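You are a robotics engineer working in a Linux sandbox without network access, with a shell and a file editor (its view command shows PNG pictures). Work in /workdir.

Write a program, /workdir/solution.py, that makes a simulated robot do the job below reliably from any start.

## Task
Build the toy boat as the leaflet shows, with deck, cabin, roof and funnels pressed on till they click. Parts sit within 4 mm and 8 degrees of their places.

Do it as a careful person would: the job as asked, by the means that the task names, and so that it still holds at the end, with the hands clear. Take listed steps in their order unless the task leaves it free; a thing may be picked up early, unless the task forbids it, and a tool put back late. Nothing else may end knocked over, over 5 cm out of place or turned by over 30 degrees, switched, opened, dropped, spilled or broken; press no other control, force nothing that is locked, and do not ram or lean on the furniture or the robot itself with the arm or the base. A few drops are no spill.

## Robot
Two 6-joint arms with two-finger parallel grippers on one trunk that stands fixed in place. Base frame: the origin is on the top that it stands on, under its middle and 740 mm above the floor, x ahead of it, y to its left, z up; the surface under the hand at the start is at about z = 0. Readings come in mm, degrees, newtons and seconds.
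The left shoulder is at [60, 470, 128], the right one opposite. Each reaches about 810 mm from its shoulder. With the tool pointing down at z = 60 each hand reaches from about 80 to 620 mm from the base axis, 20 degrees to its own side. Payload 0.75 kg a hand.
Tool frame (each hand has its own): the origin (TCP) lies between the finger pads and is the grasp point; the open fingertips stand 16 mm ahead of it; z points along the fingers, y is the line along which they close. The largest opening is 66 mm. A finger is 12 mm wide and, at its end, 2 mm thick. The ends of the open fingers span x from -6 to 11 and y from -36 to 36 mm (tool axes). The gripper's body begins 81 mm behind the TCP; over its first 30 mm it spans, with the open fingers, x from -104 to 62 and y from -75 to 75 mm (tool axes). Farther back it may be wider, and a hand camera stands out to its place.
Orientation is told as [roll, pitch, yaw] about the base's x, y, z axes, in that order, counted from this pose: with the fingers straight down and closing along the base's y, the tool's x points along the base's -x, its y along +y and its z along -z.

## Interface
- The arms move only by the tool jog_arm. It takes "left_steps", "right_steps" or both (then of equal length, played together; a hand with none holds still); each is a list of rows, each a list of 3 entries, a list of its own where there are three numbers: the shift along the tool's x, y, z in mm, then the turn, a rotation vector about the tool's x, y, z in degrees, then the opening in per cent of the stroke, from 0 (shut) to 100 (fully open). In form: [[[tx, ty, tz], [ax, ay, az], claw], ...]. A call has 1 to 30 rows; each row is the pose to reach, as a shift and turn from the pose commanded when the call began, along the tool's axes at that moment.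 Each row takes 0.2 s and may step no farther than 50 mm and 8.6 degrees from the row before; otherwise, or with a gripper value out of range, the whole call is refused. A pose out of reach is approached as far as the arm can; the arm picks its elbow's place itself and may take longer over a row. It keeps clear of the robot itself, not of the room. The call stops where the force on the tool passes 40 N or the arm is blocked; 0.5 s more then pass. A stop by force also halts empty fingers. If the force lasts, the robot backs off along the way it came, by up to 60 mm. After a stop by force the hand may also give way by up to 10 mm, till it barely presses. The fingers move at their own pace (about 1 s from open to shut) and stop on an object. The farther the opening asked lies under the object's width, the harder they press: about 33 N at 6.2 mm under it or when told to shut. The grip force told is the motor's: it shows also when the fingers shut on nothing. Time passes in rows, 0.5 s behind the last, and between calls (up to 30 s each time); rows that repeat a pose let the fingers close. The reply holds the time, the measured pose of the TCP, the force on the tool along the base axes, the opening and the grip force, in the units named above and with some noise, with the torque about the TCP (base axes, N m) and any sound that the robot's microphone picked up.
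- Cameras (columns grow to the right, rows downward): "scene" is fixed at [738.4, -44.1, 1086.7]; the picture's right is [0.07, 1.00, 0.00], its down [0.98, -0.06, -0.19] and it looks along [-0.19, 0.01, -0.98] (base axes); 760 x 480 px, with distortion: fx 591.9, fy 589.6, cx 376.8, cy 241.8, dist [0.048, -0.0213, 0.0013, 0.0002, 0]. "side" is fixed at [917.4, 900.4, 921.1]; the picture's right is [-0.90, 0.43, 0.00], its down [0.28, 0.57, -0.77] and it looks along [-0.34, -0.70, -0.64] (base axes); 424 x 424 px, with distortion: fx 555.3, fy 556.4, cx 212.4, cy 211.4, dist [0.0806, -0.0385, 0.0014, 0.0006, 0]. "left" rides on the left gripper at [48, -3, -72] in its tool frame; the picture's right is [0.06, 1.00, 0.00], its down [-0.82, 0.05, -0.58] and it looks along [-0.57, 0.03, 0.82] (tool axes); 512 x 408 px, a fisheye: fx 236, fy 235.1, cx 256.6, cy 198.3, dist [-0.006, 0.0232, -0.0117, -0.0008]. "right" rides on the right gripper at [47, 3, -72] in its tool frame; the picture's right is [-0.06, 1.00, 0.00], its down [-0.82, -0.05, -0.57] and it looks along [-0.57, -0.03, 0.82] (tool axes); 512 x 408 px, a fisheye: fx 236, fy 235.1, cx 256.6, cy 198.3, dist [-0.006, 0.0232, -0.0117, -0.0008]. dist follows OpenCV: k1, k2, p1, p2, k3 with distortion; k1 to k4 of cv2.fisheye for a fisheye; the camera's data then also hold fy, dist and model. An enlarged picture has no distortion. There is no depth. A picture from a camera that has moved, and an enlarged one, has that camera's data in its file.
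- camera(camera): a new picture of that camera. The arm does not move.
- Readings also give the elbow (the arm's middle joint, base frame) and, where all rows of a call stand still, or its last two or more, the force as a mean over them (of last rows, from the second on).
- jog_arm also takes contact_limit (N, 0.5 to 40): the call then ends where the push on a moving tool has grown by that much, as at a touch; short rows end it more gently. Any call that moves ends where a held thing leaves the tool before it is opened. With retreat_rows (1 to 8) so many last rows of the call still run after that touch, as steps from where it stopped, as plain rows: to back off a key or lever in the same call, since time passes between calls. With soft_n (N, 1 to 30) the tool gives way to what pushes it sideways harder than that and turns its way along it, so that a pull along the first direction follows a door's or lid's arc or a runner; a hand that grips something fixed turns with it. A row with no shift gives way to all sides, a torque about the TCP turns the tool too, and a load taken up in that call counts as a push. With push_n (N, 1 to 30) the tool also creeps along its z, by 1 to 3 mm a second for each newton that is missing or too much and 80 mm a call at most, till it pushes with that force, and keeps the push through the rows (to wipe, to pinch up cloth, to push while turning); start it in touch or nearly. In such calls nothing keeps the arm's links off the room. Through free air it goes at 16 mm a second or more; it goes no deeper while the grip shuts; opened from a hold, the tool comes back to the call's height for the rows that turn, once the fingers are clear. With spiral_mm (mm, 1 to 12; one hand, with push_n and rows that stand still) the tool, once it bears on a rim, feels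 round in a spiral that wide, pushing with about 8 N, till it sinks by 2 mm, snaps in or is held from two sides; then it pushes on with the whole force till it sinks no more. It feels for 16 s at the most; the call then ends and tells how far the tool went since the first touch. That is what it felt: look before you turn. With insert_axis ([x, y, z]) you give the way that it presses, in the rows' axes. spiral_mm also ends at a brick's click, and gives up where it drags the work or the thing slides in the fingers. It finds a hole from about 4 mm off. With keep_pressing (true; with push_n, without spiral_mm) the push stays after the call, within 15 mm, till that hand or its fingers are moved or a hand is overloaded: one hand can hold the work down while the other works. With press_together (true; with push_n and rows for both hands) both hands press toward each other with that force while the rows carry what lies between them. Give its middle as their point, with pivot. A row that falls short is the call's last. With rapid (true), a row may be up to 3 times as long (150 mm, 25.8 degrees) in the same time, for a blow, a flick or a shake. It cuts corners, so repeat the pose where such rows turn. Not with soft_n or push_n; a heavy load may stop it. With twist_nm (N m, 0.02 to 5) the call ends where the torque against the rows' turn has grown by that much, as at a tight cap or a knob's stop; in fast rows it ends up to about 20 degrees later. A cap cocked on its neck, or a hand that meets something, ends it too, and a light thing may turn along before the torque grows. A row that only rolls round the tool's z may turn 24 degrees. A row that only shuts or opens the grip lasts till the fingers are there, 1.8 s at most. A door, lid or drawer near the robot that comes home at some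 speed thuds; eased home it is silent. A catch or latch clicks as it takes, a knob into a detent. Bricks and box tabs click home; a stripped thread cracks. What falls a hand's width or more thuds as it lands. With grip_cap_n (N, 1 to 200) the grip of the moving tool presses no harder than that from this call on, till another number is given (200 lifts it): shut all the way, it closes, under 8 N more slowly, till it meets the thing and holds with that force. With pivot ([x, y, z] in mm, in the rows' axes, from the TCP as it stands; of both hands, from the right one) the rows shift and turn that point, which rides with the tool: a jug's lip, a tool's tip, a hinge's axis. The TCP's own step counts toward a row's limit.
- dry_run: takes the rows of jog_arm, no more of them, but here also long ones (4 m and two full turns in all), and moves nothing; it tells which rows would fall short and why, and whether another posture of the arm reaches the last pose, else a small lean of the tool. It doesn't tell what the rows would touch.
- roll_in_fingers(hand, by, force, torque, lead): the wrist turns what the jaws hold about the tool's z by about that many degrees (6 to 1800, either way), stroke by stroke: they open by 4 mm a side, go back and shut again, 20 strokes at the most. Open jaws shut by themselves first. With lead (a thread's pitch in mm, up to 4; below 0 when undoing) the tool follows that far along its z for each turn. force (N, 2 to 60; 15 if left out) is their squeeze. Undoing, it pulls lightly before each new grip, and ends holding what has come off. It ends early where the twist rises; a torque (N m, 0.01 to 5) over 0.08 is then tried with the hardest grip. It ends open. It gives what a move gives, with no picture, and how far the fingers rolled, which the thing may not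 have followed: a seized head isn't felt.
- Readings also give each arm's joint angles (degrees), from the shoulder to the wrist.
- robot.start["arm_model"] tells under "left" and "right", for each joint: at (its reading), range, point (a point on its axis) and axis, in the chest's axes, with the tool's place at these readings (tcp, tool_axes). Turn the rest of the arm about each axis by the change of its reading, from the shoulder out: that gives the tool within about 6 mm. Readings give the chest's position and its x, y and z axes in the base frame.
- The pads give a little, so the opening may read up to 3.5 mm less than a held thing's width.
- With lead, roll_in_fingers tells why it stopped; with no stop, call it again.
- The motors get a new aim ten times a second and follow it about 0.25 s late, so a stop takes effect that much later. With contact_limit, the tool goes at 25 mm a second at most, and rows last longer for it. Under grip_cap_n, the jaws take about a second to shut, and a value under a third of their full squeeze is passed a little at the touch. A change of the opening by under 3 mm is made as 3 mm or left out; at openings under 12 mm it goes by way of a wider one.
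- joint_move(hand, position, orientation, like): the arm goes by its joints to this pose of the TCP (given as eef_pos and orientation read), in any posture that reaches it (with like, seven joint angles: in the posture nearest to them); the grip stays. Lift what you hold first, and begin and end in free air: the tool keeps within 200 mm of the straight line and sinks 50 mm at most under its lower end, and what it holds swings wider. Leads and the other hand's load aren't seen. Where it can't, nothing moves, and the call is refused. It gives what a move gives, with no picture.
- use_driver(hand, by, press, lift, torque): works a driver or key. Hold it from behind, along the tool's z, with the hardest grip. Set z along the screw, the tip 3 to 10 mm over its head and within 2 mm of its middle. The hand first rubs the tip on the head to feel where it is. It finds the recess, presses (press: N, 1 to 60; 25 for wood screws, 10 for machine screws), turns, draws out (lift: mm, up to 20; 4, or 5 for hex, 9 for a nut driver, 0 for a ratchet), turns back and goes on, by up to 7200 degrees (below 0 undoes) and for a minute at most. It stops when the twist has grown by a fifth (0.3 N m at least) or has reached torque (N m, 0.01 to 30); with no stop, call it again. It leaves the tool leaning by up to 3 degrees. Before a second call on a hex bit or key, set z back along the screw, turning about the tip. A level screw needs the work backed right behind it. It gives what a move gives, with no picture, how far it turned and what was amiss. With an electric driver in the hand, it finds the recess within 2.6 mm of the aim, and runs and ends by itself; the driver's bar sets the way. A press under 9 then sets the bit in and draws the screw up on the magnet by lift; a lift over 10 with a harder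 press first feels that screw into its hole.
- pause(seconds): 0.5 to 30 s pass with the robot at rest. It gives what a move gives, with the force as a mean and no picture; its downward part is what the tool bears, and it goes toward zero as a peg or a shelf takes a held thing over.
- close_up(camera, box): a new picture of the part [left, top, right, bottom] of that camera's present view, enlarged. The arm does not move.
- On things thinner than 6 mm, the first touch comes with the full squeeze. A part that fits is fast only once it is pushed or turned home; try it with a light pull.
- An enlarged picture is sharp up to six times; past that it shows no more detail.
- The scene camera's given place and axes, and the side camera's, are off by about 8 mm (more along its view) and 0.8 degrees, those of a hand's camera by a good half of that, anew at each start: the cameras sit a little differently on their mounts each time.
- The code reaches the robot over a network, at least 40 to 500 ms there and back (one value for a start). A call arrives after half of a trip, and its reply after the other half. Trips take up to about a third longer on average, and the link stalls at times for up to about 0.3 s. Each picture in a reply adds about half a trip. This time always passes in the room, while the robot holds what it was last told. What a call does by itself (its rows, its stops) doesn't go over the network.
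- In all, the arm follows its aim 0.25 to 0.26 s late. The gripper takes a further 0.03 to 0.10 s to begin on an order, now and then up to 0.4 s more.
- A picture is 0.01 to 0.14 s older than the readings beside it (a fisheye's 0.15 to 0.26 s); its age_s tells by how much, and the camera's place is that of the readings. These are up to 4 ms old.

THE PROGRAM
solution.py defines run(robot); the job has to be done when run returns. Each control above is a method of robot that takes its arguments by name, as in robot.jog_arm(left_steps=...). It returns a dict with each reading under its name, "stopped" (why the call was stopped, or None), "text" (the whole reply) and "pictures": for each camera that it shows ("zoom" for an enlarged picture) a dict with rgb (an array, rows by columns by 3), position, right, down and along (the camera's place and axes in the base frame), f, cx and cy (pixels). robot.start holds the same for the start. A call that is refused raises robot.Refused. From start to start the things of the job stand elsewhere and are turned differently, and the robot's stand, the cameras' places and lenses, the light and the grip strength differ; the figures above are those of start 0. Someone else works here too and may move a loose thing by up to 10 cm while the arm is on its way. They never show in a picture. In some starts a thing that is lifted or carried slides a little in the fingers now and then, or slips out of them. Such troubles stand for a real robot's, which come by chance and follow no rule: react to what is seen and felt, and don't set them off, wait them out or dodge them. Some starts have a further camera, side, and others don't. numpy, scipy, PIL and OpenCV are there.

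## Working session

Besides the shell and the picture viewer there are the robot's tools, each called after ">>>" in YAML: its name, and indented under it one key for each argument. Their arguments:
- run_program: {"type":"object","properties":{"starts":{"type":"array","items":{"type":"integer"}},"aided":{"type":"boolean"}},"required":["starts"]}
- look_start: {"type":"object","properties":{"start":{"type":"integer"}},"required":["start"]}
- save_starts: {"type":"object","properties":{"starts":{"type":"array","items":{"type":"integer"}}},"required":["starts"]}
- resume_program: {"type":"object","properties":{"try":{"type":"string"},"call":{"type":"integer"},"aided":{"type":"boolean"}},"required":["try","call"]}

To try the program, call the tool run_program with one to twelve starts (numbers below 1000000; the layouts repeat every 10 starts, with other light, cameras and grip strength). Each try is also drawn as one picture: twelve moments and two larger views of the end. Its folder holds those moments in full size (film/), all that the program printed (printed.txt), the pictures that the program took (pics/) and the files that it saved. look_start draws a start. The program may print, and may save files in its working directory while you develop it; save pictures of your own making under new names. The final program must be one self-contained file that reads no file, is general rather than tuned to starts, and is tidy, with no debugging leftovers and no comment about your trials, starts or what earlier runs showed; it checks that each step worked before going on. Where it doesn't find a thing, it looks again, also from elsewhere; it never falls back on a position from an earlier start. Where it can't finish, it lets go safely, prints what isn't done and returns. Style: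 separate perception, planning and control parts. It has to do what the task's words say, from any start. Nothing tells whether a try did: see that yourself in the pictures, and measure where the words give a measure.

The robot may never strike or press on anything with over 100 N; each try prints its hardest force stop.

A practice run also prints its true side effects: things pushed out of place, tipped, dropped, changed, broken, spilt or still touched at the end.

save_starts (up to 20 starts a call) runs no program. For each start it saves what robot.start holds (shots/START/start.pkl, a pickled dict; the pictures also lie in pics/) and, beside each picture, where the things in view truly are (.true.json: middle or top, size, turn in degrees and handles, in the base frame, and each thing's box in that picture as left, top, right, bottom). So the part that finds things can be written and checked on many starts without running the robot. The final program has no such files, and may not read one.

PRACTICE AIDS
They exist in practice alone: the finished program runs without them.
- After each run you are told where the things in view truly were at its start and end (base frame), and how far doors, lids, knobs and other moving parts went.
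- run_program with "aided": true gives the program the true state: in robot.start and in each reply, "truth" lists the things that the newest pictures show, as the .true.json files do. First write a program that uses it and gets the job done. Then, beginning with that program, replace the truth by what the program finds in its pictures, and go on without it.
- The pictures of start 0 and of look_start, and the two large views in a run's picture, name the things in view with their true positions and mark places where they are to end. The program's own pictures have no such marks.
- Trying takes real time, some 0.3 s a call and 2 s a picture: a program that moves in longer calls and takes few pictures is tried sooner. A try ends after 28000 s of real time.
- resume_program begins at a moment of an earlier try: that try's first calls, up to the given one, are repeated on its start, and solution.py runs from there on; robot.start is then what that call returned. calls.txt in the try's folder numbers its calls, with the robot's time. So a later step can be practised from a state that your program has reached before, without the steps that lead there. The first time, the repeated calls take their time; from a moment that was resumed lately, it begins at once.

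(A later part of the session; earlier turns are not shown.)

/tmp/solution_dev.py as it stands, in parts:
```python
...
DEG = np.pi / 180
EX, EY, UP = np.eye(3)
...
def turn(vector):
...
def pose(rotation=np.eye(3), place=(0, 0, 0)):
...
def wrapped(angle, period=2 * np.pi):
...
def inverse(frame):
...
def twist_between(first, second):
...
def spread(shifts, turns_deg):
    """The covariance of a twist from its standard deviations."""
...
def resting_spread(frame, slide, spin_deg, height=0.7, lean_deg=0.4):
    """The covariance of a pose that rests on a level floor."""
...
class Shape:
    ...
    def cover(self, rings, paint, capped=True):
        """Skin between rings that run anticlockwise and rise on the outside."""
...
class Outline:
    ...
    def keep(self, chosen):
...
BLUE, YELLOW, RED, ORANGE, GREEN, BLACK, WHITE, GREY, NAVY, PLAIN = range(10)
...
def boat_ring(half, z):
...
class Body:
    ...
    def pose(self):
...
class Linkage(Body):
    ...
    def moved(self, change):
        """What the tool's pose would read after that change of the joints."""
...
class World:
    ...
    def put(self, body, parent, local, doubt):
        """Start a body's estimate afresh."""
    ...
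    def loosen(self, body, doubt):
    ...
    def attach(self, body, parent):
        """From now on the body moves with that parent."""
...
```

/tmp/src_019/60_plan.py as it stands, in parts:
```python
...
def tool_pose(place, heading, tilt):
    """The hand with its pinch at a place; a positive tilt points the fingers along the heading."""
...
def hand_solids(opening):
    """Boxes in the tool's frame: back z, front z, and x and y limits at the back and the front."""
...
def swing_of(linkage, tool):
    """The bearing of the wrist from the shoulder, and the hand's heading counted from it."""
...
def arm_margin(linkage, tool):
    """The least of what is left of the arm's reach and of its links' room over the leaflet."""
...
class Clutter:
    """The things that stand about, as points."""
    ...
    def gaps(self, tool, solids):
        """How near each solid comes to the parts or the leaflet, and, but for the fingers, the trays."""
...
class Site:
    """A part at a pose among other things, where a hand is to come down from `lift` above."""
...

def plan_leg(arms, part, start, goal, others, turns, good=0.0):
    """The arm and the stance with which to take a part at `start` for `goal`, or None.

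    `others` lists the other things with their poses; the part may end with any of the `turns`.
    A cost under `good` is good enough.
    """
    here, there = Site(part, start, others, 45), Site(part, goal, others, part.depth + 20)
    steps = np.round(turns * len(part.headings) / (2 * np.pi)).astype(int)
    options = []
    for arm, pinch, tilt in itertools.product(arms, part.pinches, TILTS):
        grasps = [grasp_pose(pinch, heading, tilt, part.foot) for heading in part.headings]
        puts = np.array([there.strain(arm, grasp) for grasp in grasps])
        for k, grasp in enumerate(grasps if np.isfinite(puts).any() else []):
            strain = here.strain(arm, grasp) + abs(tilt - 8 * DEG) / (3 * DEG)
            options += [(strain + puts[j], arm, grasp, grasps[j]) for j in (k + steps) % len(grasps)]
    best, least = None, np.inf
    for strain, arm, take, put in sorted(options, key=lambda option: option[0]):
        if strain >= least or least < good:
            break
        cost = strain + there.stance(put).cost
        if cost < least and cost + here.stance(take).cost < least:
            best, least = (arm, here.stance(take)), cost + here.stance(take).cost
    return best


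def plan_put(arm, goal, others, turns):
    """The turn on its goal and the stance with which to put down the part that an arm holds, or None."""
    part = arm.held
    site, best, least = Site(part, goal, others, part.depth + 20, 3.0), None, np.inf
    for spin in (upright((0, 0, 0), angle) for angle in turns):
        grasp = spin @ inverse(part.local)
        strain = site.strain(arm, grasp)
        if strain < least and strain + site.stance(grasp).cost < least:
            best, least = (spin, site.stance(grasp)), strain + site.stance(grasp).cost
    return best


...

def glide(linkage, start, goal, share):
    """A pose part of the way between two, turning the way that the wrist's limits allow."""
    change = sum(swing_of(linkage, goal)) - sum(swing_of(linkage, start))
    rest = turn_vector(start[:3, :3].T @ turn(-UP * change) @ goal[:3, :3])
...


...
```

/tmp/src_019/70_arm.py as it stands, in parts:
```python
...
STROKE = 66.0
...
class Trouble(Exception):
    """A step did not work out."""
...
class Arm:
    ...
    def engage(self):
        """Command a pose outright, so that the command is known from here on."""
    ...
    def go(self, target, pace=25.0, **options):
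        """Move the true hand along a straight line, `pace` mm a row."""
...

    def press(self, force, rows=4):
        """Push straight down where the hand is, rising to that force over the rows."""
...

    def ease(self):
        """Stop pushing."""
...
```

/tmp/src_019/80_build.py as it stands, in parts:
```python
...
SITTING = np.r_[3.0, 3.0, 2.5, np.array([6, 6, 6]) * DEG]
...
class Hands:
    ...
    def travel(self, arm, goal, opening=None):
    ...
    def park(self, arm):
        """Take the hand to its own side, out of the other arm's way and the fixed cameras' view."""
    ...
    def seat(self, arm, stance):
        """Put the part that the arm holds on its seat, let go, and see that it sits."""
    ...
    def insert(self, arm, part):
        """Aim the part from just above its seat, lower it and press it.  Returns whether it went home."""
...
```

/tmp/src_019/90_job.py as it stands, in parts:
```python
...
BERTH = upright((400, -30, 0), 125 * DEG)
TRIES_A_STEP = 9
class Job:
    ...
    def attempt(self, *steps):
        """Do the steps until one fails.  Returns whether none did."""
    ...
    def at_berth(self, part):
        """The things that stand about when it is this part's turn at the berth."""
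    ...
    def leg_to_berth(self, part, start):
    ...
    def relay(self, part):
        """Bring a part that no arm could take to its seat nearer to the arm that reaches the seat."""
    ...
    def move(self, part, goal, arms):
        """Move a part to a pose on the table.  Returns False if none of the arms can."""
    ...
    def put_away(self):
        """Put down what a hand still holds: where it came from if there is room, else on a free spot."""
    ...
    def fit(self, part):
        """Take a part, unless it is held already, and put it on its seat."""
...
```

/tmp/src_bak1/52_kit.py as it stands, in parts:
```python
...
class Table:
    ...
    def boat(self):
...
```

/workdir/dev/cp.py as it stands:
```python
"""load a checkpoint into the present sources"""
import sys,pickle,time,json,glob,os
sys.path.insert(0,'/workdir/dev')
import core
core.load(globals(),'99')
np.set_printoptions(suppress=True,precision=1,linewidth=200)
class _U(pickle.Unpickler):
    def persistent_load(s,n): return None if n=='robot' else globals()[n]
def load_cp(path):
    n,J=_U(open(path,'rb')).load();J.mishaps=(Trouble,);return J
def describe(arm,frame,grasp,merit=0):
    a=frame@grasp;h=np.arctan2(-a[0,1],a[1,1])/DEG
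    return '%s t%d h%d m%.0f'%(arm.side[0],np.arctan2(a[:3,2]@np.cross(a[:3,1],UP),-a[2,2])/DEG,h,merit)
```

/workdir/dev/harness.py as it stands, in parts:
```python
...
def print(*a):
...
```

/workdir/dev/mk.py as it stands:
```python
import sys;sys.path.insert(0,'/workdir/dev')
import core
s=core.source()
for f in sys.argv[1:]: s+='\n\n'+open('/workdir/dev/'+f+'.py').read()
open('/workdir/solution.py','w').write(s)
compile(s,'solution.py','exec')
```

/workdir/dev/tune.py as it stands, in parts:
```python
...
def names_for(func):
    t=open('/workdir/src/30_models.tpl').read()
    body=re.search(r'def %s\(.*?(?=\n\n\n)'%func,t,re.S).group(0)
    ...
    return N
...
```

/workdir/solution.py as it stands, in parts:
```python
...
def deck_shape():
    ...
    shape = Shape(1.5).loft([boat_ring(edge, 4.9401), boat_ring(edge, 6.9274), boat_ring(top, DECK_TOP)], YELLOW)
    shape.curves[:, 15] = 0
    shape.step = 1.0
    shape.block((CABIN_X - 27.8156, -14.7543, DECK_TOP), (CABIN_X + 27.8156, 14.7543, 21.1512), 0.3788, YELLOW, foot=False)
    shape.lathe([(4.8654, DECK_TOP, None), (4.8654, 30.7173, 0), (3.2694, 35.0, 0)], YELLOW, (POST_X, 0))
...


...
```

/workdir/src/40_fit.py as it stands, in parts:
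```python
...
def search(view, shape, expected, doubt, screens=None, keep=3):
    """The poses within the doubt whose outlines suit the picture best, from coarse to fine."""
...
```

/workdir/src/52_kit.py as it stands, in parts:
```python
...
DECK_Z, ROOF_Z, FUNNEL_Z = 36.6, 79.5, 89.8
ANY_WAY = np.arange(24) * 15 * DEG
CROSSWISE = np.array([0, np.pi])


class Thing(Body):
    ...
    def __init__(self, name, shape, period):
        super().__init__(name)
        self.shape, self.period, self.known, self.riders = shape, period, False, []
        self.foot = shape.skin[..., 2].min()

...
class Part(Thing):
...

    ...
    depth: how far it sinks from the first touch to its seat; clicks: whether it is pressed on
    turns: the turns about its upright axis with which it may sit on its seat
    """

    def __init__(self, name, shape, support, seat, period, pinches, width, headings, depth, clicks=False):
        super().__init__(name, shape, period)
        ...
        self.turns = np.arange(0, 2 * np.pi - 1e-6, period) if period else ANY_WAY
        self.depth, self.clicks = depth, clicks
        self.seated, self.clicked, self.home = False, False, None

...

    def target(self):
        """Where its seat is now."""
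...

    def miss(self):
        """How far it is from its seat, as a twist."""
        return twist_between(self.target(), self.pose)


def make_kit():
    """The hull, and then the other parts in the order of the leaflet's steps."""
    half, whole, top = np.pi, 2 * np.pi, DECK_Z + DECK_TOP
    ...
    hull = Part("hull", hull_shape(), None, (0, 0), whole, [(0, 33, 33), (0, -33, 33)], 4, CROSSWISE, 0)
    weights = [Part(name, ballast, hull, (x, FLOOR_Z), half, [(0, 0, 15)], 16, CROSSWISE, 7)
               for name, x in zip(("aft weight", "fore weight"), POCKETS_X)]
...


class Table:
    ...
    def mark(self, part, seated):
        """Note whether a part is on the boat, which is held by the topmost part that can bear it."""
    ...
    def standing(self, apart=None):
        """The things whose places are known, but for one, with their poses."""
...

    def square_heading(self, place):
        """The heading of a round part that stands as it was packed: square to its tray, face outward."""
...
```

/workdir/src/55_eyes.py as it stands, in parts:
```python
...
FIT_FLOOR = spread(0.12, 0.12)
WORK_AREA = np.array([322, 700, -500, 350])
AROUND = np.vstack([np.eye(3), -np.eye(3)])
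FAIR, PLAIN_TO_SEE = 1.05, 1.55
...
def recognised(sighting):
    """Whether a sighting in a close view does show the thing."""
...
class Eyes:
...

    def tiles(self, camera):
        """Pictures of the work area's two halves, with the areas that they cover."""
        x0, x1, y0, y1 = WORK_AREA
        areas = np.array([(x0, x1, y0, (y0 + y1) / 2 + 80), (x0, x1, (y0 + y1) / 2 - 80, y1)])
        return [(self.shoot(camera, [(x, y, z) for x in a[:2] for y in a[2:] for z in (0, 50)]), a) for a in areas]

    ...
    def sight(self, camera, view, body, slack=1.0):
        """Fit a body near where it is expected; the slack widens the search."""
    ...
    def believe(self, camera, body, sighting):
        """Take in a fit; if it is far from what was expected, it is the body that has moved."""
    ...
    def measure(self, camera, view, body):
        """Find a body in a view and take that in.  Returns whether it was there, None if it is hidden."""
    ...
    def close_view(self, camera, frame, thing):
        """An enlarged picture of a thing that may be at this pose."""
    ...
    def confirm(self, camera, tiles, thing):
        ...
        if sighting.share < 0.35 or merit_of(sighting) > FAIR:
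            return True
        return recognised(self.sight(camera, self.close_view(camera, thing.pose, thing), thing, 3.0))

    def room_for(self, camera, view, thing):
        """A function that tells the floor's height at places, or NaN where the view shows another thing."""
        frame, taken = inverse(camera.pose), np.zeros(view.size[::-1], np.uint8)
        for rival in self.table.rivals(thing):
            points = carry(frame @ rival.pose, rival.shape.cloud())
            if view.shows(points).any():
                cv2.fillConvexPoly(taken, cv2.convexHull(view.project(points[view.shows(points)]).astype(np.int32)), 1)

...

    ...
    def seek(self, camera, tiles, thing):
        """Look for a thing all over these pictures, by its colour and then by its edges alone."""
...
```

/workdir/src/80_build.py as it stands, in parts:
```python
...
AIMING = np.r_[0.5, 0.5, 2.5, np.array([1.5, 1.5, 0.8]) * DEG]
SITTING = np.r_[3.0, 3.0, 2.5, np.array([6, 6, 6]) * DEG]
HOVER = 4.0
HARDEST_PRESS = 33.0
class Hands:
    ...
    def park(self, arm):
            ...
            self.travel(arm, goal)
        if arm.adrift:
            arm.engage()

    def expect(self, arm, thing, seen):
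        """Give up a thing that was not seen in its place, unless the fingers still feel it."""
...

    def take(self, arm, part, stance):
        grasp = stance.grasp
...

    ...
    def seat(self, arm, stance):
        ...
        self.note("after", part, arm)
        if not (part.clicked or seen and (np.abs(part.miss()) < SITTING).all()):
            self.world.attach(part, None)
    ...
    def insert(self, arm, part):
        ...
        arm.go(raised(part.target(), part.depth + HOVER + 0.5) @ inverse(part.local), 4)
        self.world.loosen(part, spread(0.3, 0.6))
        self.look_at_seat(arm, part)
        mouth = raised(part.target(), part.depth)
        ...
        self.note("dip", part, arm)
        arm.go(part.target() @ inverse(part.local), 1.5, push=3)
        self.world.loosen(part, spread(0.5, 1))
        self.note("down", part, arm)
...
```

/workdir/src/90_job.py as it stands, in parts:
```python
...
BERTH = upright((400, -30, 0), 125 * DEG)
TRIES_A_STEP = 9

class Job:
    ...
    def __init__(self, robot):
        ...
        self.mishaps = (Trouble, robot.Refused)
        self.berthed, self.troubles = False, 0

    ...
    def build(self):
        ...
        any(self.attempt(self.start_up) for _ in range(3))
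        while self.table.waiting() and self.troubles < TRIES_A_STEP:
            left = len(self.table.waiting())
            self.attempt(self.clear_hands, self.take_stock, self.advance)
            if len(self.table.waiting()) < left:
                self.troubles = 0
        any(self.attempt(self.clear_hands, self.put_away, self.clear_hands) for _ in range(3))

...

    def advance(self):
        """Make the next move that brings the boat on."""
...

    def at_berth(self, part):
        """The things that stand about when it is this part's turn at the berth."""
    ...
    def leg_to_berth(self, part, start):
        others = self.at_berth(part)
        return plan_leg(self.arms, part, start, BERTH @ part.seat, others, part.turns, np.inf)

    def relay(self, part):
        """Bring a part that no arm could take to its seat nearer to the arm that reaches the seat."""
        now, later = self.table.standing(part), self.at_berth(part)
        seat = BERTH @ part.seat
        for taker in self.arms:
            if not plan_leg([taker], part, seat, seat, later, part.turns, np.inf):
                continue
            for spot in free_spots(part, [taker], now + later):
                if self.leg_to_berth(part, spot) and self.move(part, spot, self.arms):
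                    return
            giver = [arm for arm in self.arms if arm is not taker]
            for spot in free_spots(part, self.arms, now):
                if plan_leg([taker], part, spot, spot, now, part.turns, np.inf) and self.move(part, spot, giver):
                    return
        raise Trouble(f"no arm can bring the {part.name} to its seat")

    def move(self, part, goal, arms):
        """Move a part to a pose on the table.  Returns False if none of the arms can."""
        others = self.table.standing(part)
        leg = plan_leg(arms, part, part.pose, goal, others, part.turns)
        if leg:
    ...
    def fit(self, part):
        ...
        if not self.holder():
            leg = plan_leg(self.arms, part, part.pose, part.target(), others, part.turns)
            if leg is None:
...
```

>>> resume_program:
  try: "019_start28"
  call: 131

```text
start 28: the program ran to its end; ended at 521 s after 115 calls; force stops 0; side effects: boat ballast1 is still touched; picture: runs/025_start28/film.png
truly, at the start (base frame, mm): boat hull middle [459.0, -77.0, 20.0], turned 87.0 degrees; ballast weight middle [584.0, -327.0, 15.0], turned 168.0 degrees; ballast weight middle [594.0, -278.0, 15.0], turned 168.0 degrees; paddle wheel axle middle [472.0, -275.0, 31.0], turned 168.0 degrees; boat mast middle [421.0, 266.0, 51.0], turned 86.0 degrees; toy captain middle [476.0, 262.0, 25.0], turned 86.0 degrees; orange lifebuoy middle [538.0, 250.0, 9.0], turned 86.0 degrees; white lifebuoy middle [602.0, 246.0, 9.0], turned 86.0 degrees; boat deck middle [480.0, -386.0, 22.0], turned 168.0 degrees; boat cabin middle [588.0, 139.0, 24.0], turned 86.0 degrees; cabin roof middle [508.0, 145.0, 15.0], turned 86.0 degrees; boat funnel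 middle [411.0, 126.0, 22.0], turned 86.0 degrees; boat funnel middle [415.0, 184.0, 22.0], turned 86.0 degrees; small red t-shirt middle [204.0, -254.0, 11.0], its own corners (two of the hem, then the upper outer ends) [[95.0, -281.0, 12.0], [95.0, -207.0, 8.0], [174.0, -188.0, 9.0], [176.0, -319.0, 11.0]], the middle of its top edge [92.0, -259.0, 8.0], 27% lying open; boat leaflet middle [178.0, 130.0, 133.0], turned 86.0 degrees; deck parts tray middle [496.0, -336.0, 7.0], turned 78.0 degrees
truly, at the end (base frame, mm): boat hull middle [407.0, -52.0, 20.0], turned 122.0 degrees; ballast weight middle [584.0, -327.0, 15.0], turned 168.0 degrees; ballast weight middle [443.0, -108.0, 23.0], turned 122.0 degrees; paddle wheel axle middle [472.0, -275.0, 31.0], turned 168.0 degrees; boat mast middle [421.0, 266.0, 51.0], turned 86.0 degrees; toy captain middle [476.0, 262.0, 25.0], turned 86.0 degrees; orange lifebuoy middle [390.0, -157.0, 5.0], turned 73.0 degrees; white lifebuoy middle [351.0, -188.0, 5.0], turned 10.0 degrees; boat deck middle [480.0, -386.0, 22.0], turned 168.0 degrees; boat cabin middle [588.0, 139.0, 24.0], turned 86.0 degrees; cabin roof middle [508.0, 145.0, 15.0], turned 86.0 degrees; boat funnel middle [411.0, 126.0, 22.0], turned 86.0 degrees; boat funnel middle [415.0, 184.0, 22.0], turned 86.0 degrees; deck parts tray middle [496.0, -336.0, 7.0], turned 78.0 degrees; small red t-shirt middle [204.0, -254.0, 11.0], its own corners (two of the hem, then the upper outer ends) [[95.0, -281.0, 12.0], [95.0, -207.0, 8.0], [174.0, -188.0, 9.0], [176.0, -319.0, 11.0]], the middle of its top edge [92.0, -259.0, 8.0], 27% lying open; cabin parts tray middle [506.0, 190.0, 9.0], turned 86.0 degrees
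spiral [1.5 1.4 6.4] [-3.5  3.3 -0.1] [-1.1  0.9 -0.2] [ 1.5 -0.1  0.3] F [-1.1 -0.9  1.9] hull [-2.   2.1] slip [ 0.4 -0.   0.3] [ 0.  -0.4 -0.3] 8s
spiral [ 1.1 -1.9  6.4] [ 3.5 -1.4  0.5] [ 0.6 -0.9  0.8] [-1.5 -0.6 -0.2] F [-1.2 -0.3  3.5] hull [ 2.8 -0.1] slip [-0.1  0.1 -0.1] [ 0.1 -0.  -0.3] 10s
spiral [ 2.8 -0.6  6.4] [-2.2 -1.2  0.3] [-1.2  0.3  0.2] [-0.9 -0.8  0.4] F [1.5 1.3 3. ] hull [-0.8 -1.7] slip [0.2 0.  0.1] [ 0.  -0.2 -0.1] 9s
spiral [-1.6  2.2  6.8] [-9.4 -1.  -0.1] [-2.1  0.7 -1. ] [-1.3  0.3  0.2] F [8.2 6.5 7.1] hull [-7.5 -2. ] slip [-0.3  0.  -0.2] [ 0.   0.4 -0.2] 12s
spiral [0.4 3.  6.7] [-5.6  3.9  0.1] [-1.7  1.1 -0.5] [0.1 0.1 0.1] F [-2.8 -1.8  0.5] hull [-4.2  2.5] slip [-0.4  0.  -0.3] [-0.1  0.4 -0.4] 7s
spiral [ 2.4 -3.1  6.8] [11.6 -4.   6. ] [ 8.5 -2.6  7.1] [-1.5 -0.7  0. ] F [-5.9 -5.7  8. ] hull [ 3.2 -1.4] slip [0.1 0.1 0.1] [ 0.2 -0.2 -0.2] 19s
slide [ 1.4 -1.7  6.4] [0.2 0.  6.3] [12.4 -3.6  4.2] [-0.9 -0.1 -0.7] F [-4.9 -4.7  2. ] hull [-12.1   4.6] slip [-0.1 -0.1 -0.1] [-0.4  0.   0.2] 4s
slide [ 1.  -2.2  6.5] [ 0.5 -2.   6.1] [ 0.8 -1.9  6.3] [ 0.6 -0.1 -0.5] F [ 5.4  6.8 10.5] hull [-0.1  0.1] slip [-0.   0.2  0.1] [ 0.8  0.1 -0.8] 4s
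slide [ 4.  -3.   8.8] [ 2.5 -0.8  6.2] [ 2.6 -1.2  6.5] [-0.7 -0.1  1.2] F [5.5 6.2 9.5] hull [-0.   0.1] slip [-0.  -0.2 -0.1] [-0.7 -0.   0.6] 4s
slide [-0.7  2.7  6.7] [ 0.4 -1.6  4.2] [ 0.5 -1.   4.3] [ 0.8 -0.3 -0.5] F [-3.  -3.5  0.1] hull [ 0.  -0.2] slip [0.1 0.1 0.1] [ 0.5 -0.3 -0.5] 4s
slide [1.1 2.6 7. ] [ 0.7 -0.5  6.9] [0.5 1.5 7.1] [ 0.3 -0.2 -0. ] F [-2.5 -2.2  5.5] hull [ 0.2 -1.9] slip [-0. -0.  0.] [-0.1 -0.   0.1] 4s
slide [ 1.2 -1.2  7.4] [ 0.6 -0.2  6.1] [ 0.6 -0.1  6.2] [ 0.4 -0.1 -0. ] F [4.9 6.3 9.8] hull [-0. -0.] slip [-0.1  0.1 -0.1] [ 0.2  0.  -0.1] 4s
```

```bash
cd /workdir && python - <<'E'
def sub(f,a,b):
    s=open(f).read();assert s.count(a)==1,(f,a,s.count(a));open(f,'w').write(s.replace(a,b))
f='src/70_arm.py'
sub(f,'''    def press(self, force, rows=4):''','''    def feel_in(self):
        """Let the robot feel round for the hole under the held part, and push it in."""
        self.ease()
        still = {self.side + "_steps": [[[0, 0, 0], [0, 0, 0], 0]] * 2}
        self.take(self.robot.jog_arm(**still, push_n=5, spiral_mm=4, insert_axis=(-self.linkage.reading[2, :3]).tolist()))
        self.command, self.adrift = self.linkage.moved(self.sag), True

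    def press(self, force, rows=4):''')
f='src/52_kit.py'
sub(f,'''    turns: the turns about its upright axis with which it may sit on its seat
''','''    turns: the turns about its upright axis with which it may sit on its seat
    snug: whether its seat has no chamfer to guide it
''')
sub(f,"depth, clicks=False):","depth, clicks=False, snug=False):")
sub(f,"self.depth, self.clicks = depth, clicks","self.depth, self.clicks, self.snug = depth, clicks, snug")
sub(f,"16, CROSSWISE, 7)","16, CROSSWISE, 7, snug=True)")
sub(f,"self.shape, self.period, self.known, self.riders = shape, period, False, []","self.shape, self.period, self.known, self.riders, self.searches = shape, period, False, [], 0")
sub(f,'''        return twist_between(self.target(), self.pose)
''','''        return twist_between(self.target(), self.pose)

    def sits(self):
        return (np.abs(self.miss()) < SITTING).all()
''')
sub(f,"CROSSWISE = np.array([0, np.pi])\n","CROSSWISE = np.array([0, np.pi])\nSITTING = np.r_[3.0, 3.0, 2.5, np.array([6, 6, 6]) * DEG]\n")
sub(f,'''    def square_heading(''','''    def haunts(self, thing):
        """Where to search for a thing: where it last was, on the trays and between them."""
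        last = [thing.pose[:2, 3]] * (thing.slot is not None)
        return last + [tray.pose[:2, 3] for tray in self.trays if tray.known] + [WORK_AREA.reshape(2, 2).mean(1)]

    def square_heading(''')
sub(f,"ANY_WAY = np.arange(24)","WORK_AREA = np.array([322, 700, -500, 350])\nANY_WAY = np.arange(24)")
f='src/55_eyes.py'
sub(f,"WORK_AREA = np.array([322, 700, -500, 350])\n","")
sub(f,'''    def tiles(self, camera):
        """Pictures of the work area's two halves, with the areas that they cover."""
        x0, x1, y0, y1 = WORK_AREA
        areas = np.array([(x0, x1, y0, (y0 + y1) / 2 + 80), (x0, x1, (y0 + y1) / 2 - 80, y1)])
''','''    def tiles(self, camera, area=WORK_AREA):
        """Pictures of an area's two halves, with the areas that they cover."""
        x0, x1, y0, y1 = area
        areas = np.array([(x0, x1, y0, 0.4 * y0 + 0.6 * y1), (x0, x1, 0.6 * y0 + 0.4 * y1, y1)])
''')
sub(f,'''    def room_for(''','''    def on_seat(self, camera, part):
        """Look for a part on its seat.  Returns whether it is there, or None if the seat is hidden."""
        self.world.put(part, part.support, inverse(part.support.seat) @ part.seat, spread(1.2, 1.6))
        view = self.close_view(camera, part.pose, part)
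        self.measure(camera, view, self.table.hull)
        sighting = self.sight(camera, view, part, 3.0)
        if sighting.share < 0.2:
            return None
        if recognised(sighting):
            self.believe(camera, part, sighting)
        return recognised(sighting)

    def room_for(''')
f='src/60_plan.py'
sub(f,'''def plan_leg(arms, part, start, goal, others, turns, good=0.0):''','''def plan_leg(arms, part, start, goal, others, good=0.0, leeway=0.0):''')
sub(f,'''    `others` lists the other things with their poses; the part may end with any of the `turns`.
    A cost under `good` is good enough.
''','''    `others` lists the other things with their poses.  A cost under `good` is good enough; the
    leeway cuts down the room that the hand and the arm keep.
''')
sub(f,"Site(part, start, others, 45), Site(part, goal, others, part.depth + 20)\n    steps = np.round(turns","Site(part, start, others, 45, leeway), Site(part, goal, others, part.depth + 20, leeway)\n    steps = np.round(part.turns")
sub(f,"def plan_put(arm, goal, others, turns):","def plan_put(arm, goal, others):")
sub(f,"for angle in turns):","for angle in part.turns):")
sub(f,'''def glide(''','''def lookouts(arms, place, others):
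    """Up to two poses, each with its arm, from which a hand's camera sees a place from different sides."""
    clutter, options, chosen = Clutter(others), [], []
    for arm, heading, height in itertools.product(arms, ANY_WAY, (150, 180)):
        tool = tool_pose(np.r_[place, height] - 120 * turn(UP * heading) @ EX, heading, -15 * DEG)
        swing = abs(swing_of(arm.linkage, tool)[1])
        if swing < 100 * DEG and arm_margin(arm.linkage, tool) > 10 and clutter.gaps(tool, hand_solids(STROKE)).min() > 16:
            options.append((swing + height, heading, arm, tool))
    for _, heading, arm, tool in sorted(options, key=lambda option: option[0]):
        if len(chosen) < 2 and all(abs(wrapped(heading - other)) > 40 * DEG for other in chosen):
            chosen.append(heading)
            yield arm, tool


def glide(''')
f='src/80_build.py'
sub(f,"SITTING = np.r_[3.0, 3.0, 2.5, np.array([6, 6, 6]) * DEG]\n","")
sub(f,"seen and (np.abs(part.miss()) < SITTING).all()):","seen and part.sits()):")
sub(f,'''        self.world.loosen(part, spread(0.3, 0.6))
''','''        if arm.adrift:
            arm.engage()
        self.world.loosen(part, spread(0.3, 0.6))
''')
sub(f,'''        arm.go(part.target() @ inverse(part.local), 1.5, push=3)
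''','''        if part.snug and part.miss()[2] > part.depth - 1.8:
            arm.feel_in()
            self.world.loosen(self.table.hull, resting_spread(self.table.hull.pose, 3, 1.5, 0.1, 0.1))
        else:
            arm.go(part.target() @ inverse(part.local), 1.5, push=3)
''')
sub(f,'''    def take(self, arm, part, stance):''','''    def look_round(self, arms, thing, place):
        """Search for a thing round a place with the hands' cameras."""
        for arm, tool in lookouts(arms, place, self.table.standing()):
            if not thing.known:
                self.travel(arm, tool, STROKE)
                area = np.repeat(place, 2) + (-130, 130, -130, 130)
                self.eyes.seek(arm.camera, self.eyes.tiles(arm.camera, area), thing)
                self.park(arm)

    def take(self, arm, part, stance):''')
f='src/90_job.py'
s=open(f).read()
a=s.index('    def advance(');b=s.index('    def at_berth(')
s=s[:a]+'''    def search(self, part):
        """Look for a part that the fixed cameras have missed: on its seat, then from nearby."""
        table, haunts = self.table, self.table.haunts(part)
        if part.home is not None and part.support and table.hull.known:
            last = part.pose
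            part.known = any(self.eyes.on_seat(camera, part) for camera in self.eyes.fixed)
            if part.known and part.sits() and part.clicks == part.clicked:
                return table.mark(part, True)
            self.world.put(part, None, part.pose if part.known else last, spread(3, 3))
        if not part.known:
            part.searches += 1
            self.hands.look_round(self.arms, part, haunts[(part.searches - 1) % len(haunts)])
        if not part.known:
            raise Trouble(f"the {part.name} is not to be found")

    def inspect(self):
        """See that the parts that are not clicked on still sit on the boat."""
        for part in [part for part in self.table.hull.riders if not part.clicked]:
            seen = [self.eyes.on_seat(camera, part) for camera in self.eyes.fixed]
            if False in seen and True not in seen:
                part.known = False
                self.world.attach(part, None)
                self.table.mark(part, False)
                raise Trouble(f"the {part.name} has left its seat")
        self.inspected = True

    def advance(self):
        """Make the next move that brings the boat on."""
        hull, waiting, holder = self.table.hull, self.table.waiting(), self.holder()
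        if holder and not (self.berthed and hull.known and holder.held is waiting[0] and self.troubles % 3):
            return self.put_away()
        for part in [hull] + waiting[:1]:
            if not part.known:
                return self.search(part)
        if not waiting:
            return self.inspect()
        if self.berthed:
            return self.fit(waiting[0])
        if any(part.known and not self.leg_to_berth(part, part.pose) and self.relay(part) for part in waiting):
            return
        if (np.abs(twist_between(BERTH, hull.pose)[[0, 1, 5]]) > (12, 12, 6 * DEG)).any():
            self.move(hull, BERTH, self.arms)
        self.berthed = True

'''+s[b:]
open(f,'w').write(s)
sub(f,"self.berthed, self.troubles = False, 0","self.berthed, self.inspected, self.troubles = False, False, 0")
sub(f,'''        while self.table.waiting() and self.troubles < TRIES_A_STEP:
            left = len(self.table.waiting())
            self.attempt(self.clear_hands, self.take_stock, self.advance)
            if len(self.table.waiting()) < left:
                self.troubles = 0
''','''        fewest = len(self.table.waiting())
        for _ in range(MOST_MOVES):
            if self.inspected or self.troubles >= TRIES_A_STEP:
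                break
            self.attempt(self.clear_hands, self.take_stock, self.advance)
            if len(self.table.waiting()) < fewest:
                fewest, self.troubles = len(self.table.waiting()), 0
''')
sub(f,"TRIES_A_STEP = 9","TRIES_A_STEP, MOST_MOVES = 9, 90")
sub(f,"others, part.turns, np.inf)\n","others, np.inf)\n")
sub(f,"later, part.turns, np.inf)","later, np.inf)")
sub(f,"now, part.turns, np.inf)","now, np.inf)")
sub(f,'''reaches the seat."""''','''reaches the seat.

        Returns whether it could be moved.
        """''')
sub(f,'''self.move(part, spot, self.arms):
                    return
''','''self.move(part, spot, self.arms):
                    return True
''')
sub(f,'''giver):
                    return
        raise Trouble(f"no arm can bring the {part.name} to its seat")
''','''giver):
                    return True
        return False

    def leg(self, arms, part, goal):
        """The arm and the stance with which to take a part to a goal; after troubles, with less room."""
        legs = (plan_leg(arms, part, part.pose, goal, self.table.standing(part), leeway=leeway)
                for leeway in ((0, 3) if self.troubles > 1 else (0,)))
        return next(filter(None, legs), None)
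''')
sub(f,"leg = plan_leg(arms, part, part.pose, goal, others, part.turns)","leg = self.leg(arms, part, goal)")
sub(f,"leg = plan_leg(self.arms, part, part.pose, part.target(), others, part.turns)","leg = self.leg(self.arms, part, part.target())")
s=open(f).read().replace("others, part.turns)","others)");open(f,'w').write(s)
sub('src/30_models.tpl','''    shape.curves[:, 15] = 0
    shape.step = 1.0
''','''    shape.cover([boat_ring(np.array(edge) * (0.9, 0.8), z) for z in (0, <d_z0>)], YELLOW)
    shape.curves[:, 15] = 0
    shape.step = 1.0
''')
E
grep -n "plan_leg\|plan_put" src/90_job.py dev/*.py | cut -c1-150; python - <<'E'
import sys;sys.path.insert(0,'/workdir/dev')
from cp import *
J=load_cp('/workdir/runs/019_start28/cp_284.pkl')
print([(p.name,round(p.foot,1)) for p in make_kit()])
for place in [(500,-330),(510,190),(511,-75),(600,250),(380,100),(380,-200),(650,-50)]:
    print(place,[(a.side,t[:3,3].round()) for a,t in lookouts(J.arms,np.array(place,float),J.table.standing())])
E
```

```text
src/90_job.py:136:        return plan_leg(self.arms, part, start, BERTH @ part.seat, others, np.inf)
src/90_job.py:146:            if not plan_leg([taker], part, seat, seat, later, np.inf):
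src/90_job.py:153:                if plan_leg([taker], part, spot, spot, now, np.inf) and self.move(part, spot, giver):
src/90_job.py:159:        legs = (plan_leg(arms, part, part.pose, goal, self.table.standing(part), leeway=leeway)
src/90_job.py:170:            put = plan_put(arm, goal, others)
src/90_job.py:183:                put = plan_put(arm, spot, others)
src/90_job.py:198:        put = plan_put(arm, part.target(), others)
dev/f1.py:5:        leg=plan_leg(B.arms,p,p.pose,p.target(),B.standing(p));show_leg(leg,p.pose,p.target())
[('hull', np.float64(0.0)), ('aft weight', np.float64(0.0)), ('fore weight', np.float64(0.0)), ('axle', np.float64(-25.5)), ('deck', np.float64(0.0)), ('cabin', np.float64(0.0)), ('roof', np.float64(0.0)), ('aft funnel', np.float64(0.0)), ('fore funnel', np.float64(0.0)), ('orange buoy', np.float64(0.0)), ('white buoy', np.float64(0.0)), ('captain', np.float64(0.0)), ('mast', np.float64(0.0))]
(500, -330) [('right', array([ 389., -360.,  159.])), ('right', array([ 443., -429.,  159.]))]
(510, 190) [('left', array([411., 247., 159.])), ('left', array([480., 301., 159.]))]
(511, -75) [('right', array([ 430., -156.,  159.]))]
(600, 250) [('left', array([489., 280., 159.])), ('left', array([543., 349., 159.]))]
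(380, 100) [('left', array([299., 181., 159.])), ('left', array([380., 215., 159.]))]
(380, -200) [('right', array([ 299., -281.,  159.])), ('right', array([ 265., -200.,  159.]))]
(650, -50) []
```

```bash
cd /workdir && python dev/mk.py harness && python -m pyflakes solution.py 2>/dev/null | head; python - <<'E'
import sys;sys.path.insert(0,'/workdir/dev')
from cp import *
# offline smoke test of the job's decisions
for n in (86,108,131,284):
    J=load_cp('/workdir/runs/019_start28/cp_%d.pkl'%n);J.inspected=False
    for p in J.table.parts: p.snug=False;p.searches=0
    class H:
        def __getattr__(s,k):
            def f(*a): print(n,k,[getattr(x,'name',getattr(x,'side','')) for x in a]);raise Trouble('stop')
            return f
    J.hands=H();J.attempt(J.advance);J.table.waiting()[0].known=False;J.attempt(J.advance)
E
```

```text
86 take ['right', 'white buoy', '']
Trouble: stop
86 look_round ['', 'aft weight', '']
Trouble: stop
108 take ['right', 'hull', '']
Trouble: stop
108 look_round ['', 'aft weight', '']
Trouble: stop
131 take ['right', 'aft weight', '']
Trouble: stop
131 look_round ['', 'aft weight', '']
Trouble: stop
284 take ['left', 'cabin', '']
Trouble: stop
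284 look_round ['', 'cabin', '']
Trouble: stop
```

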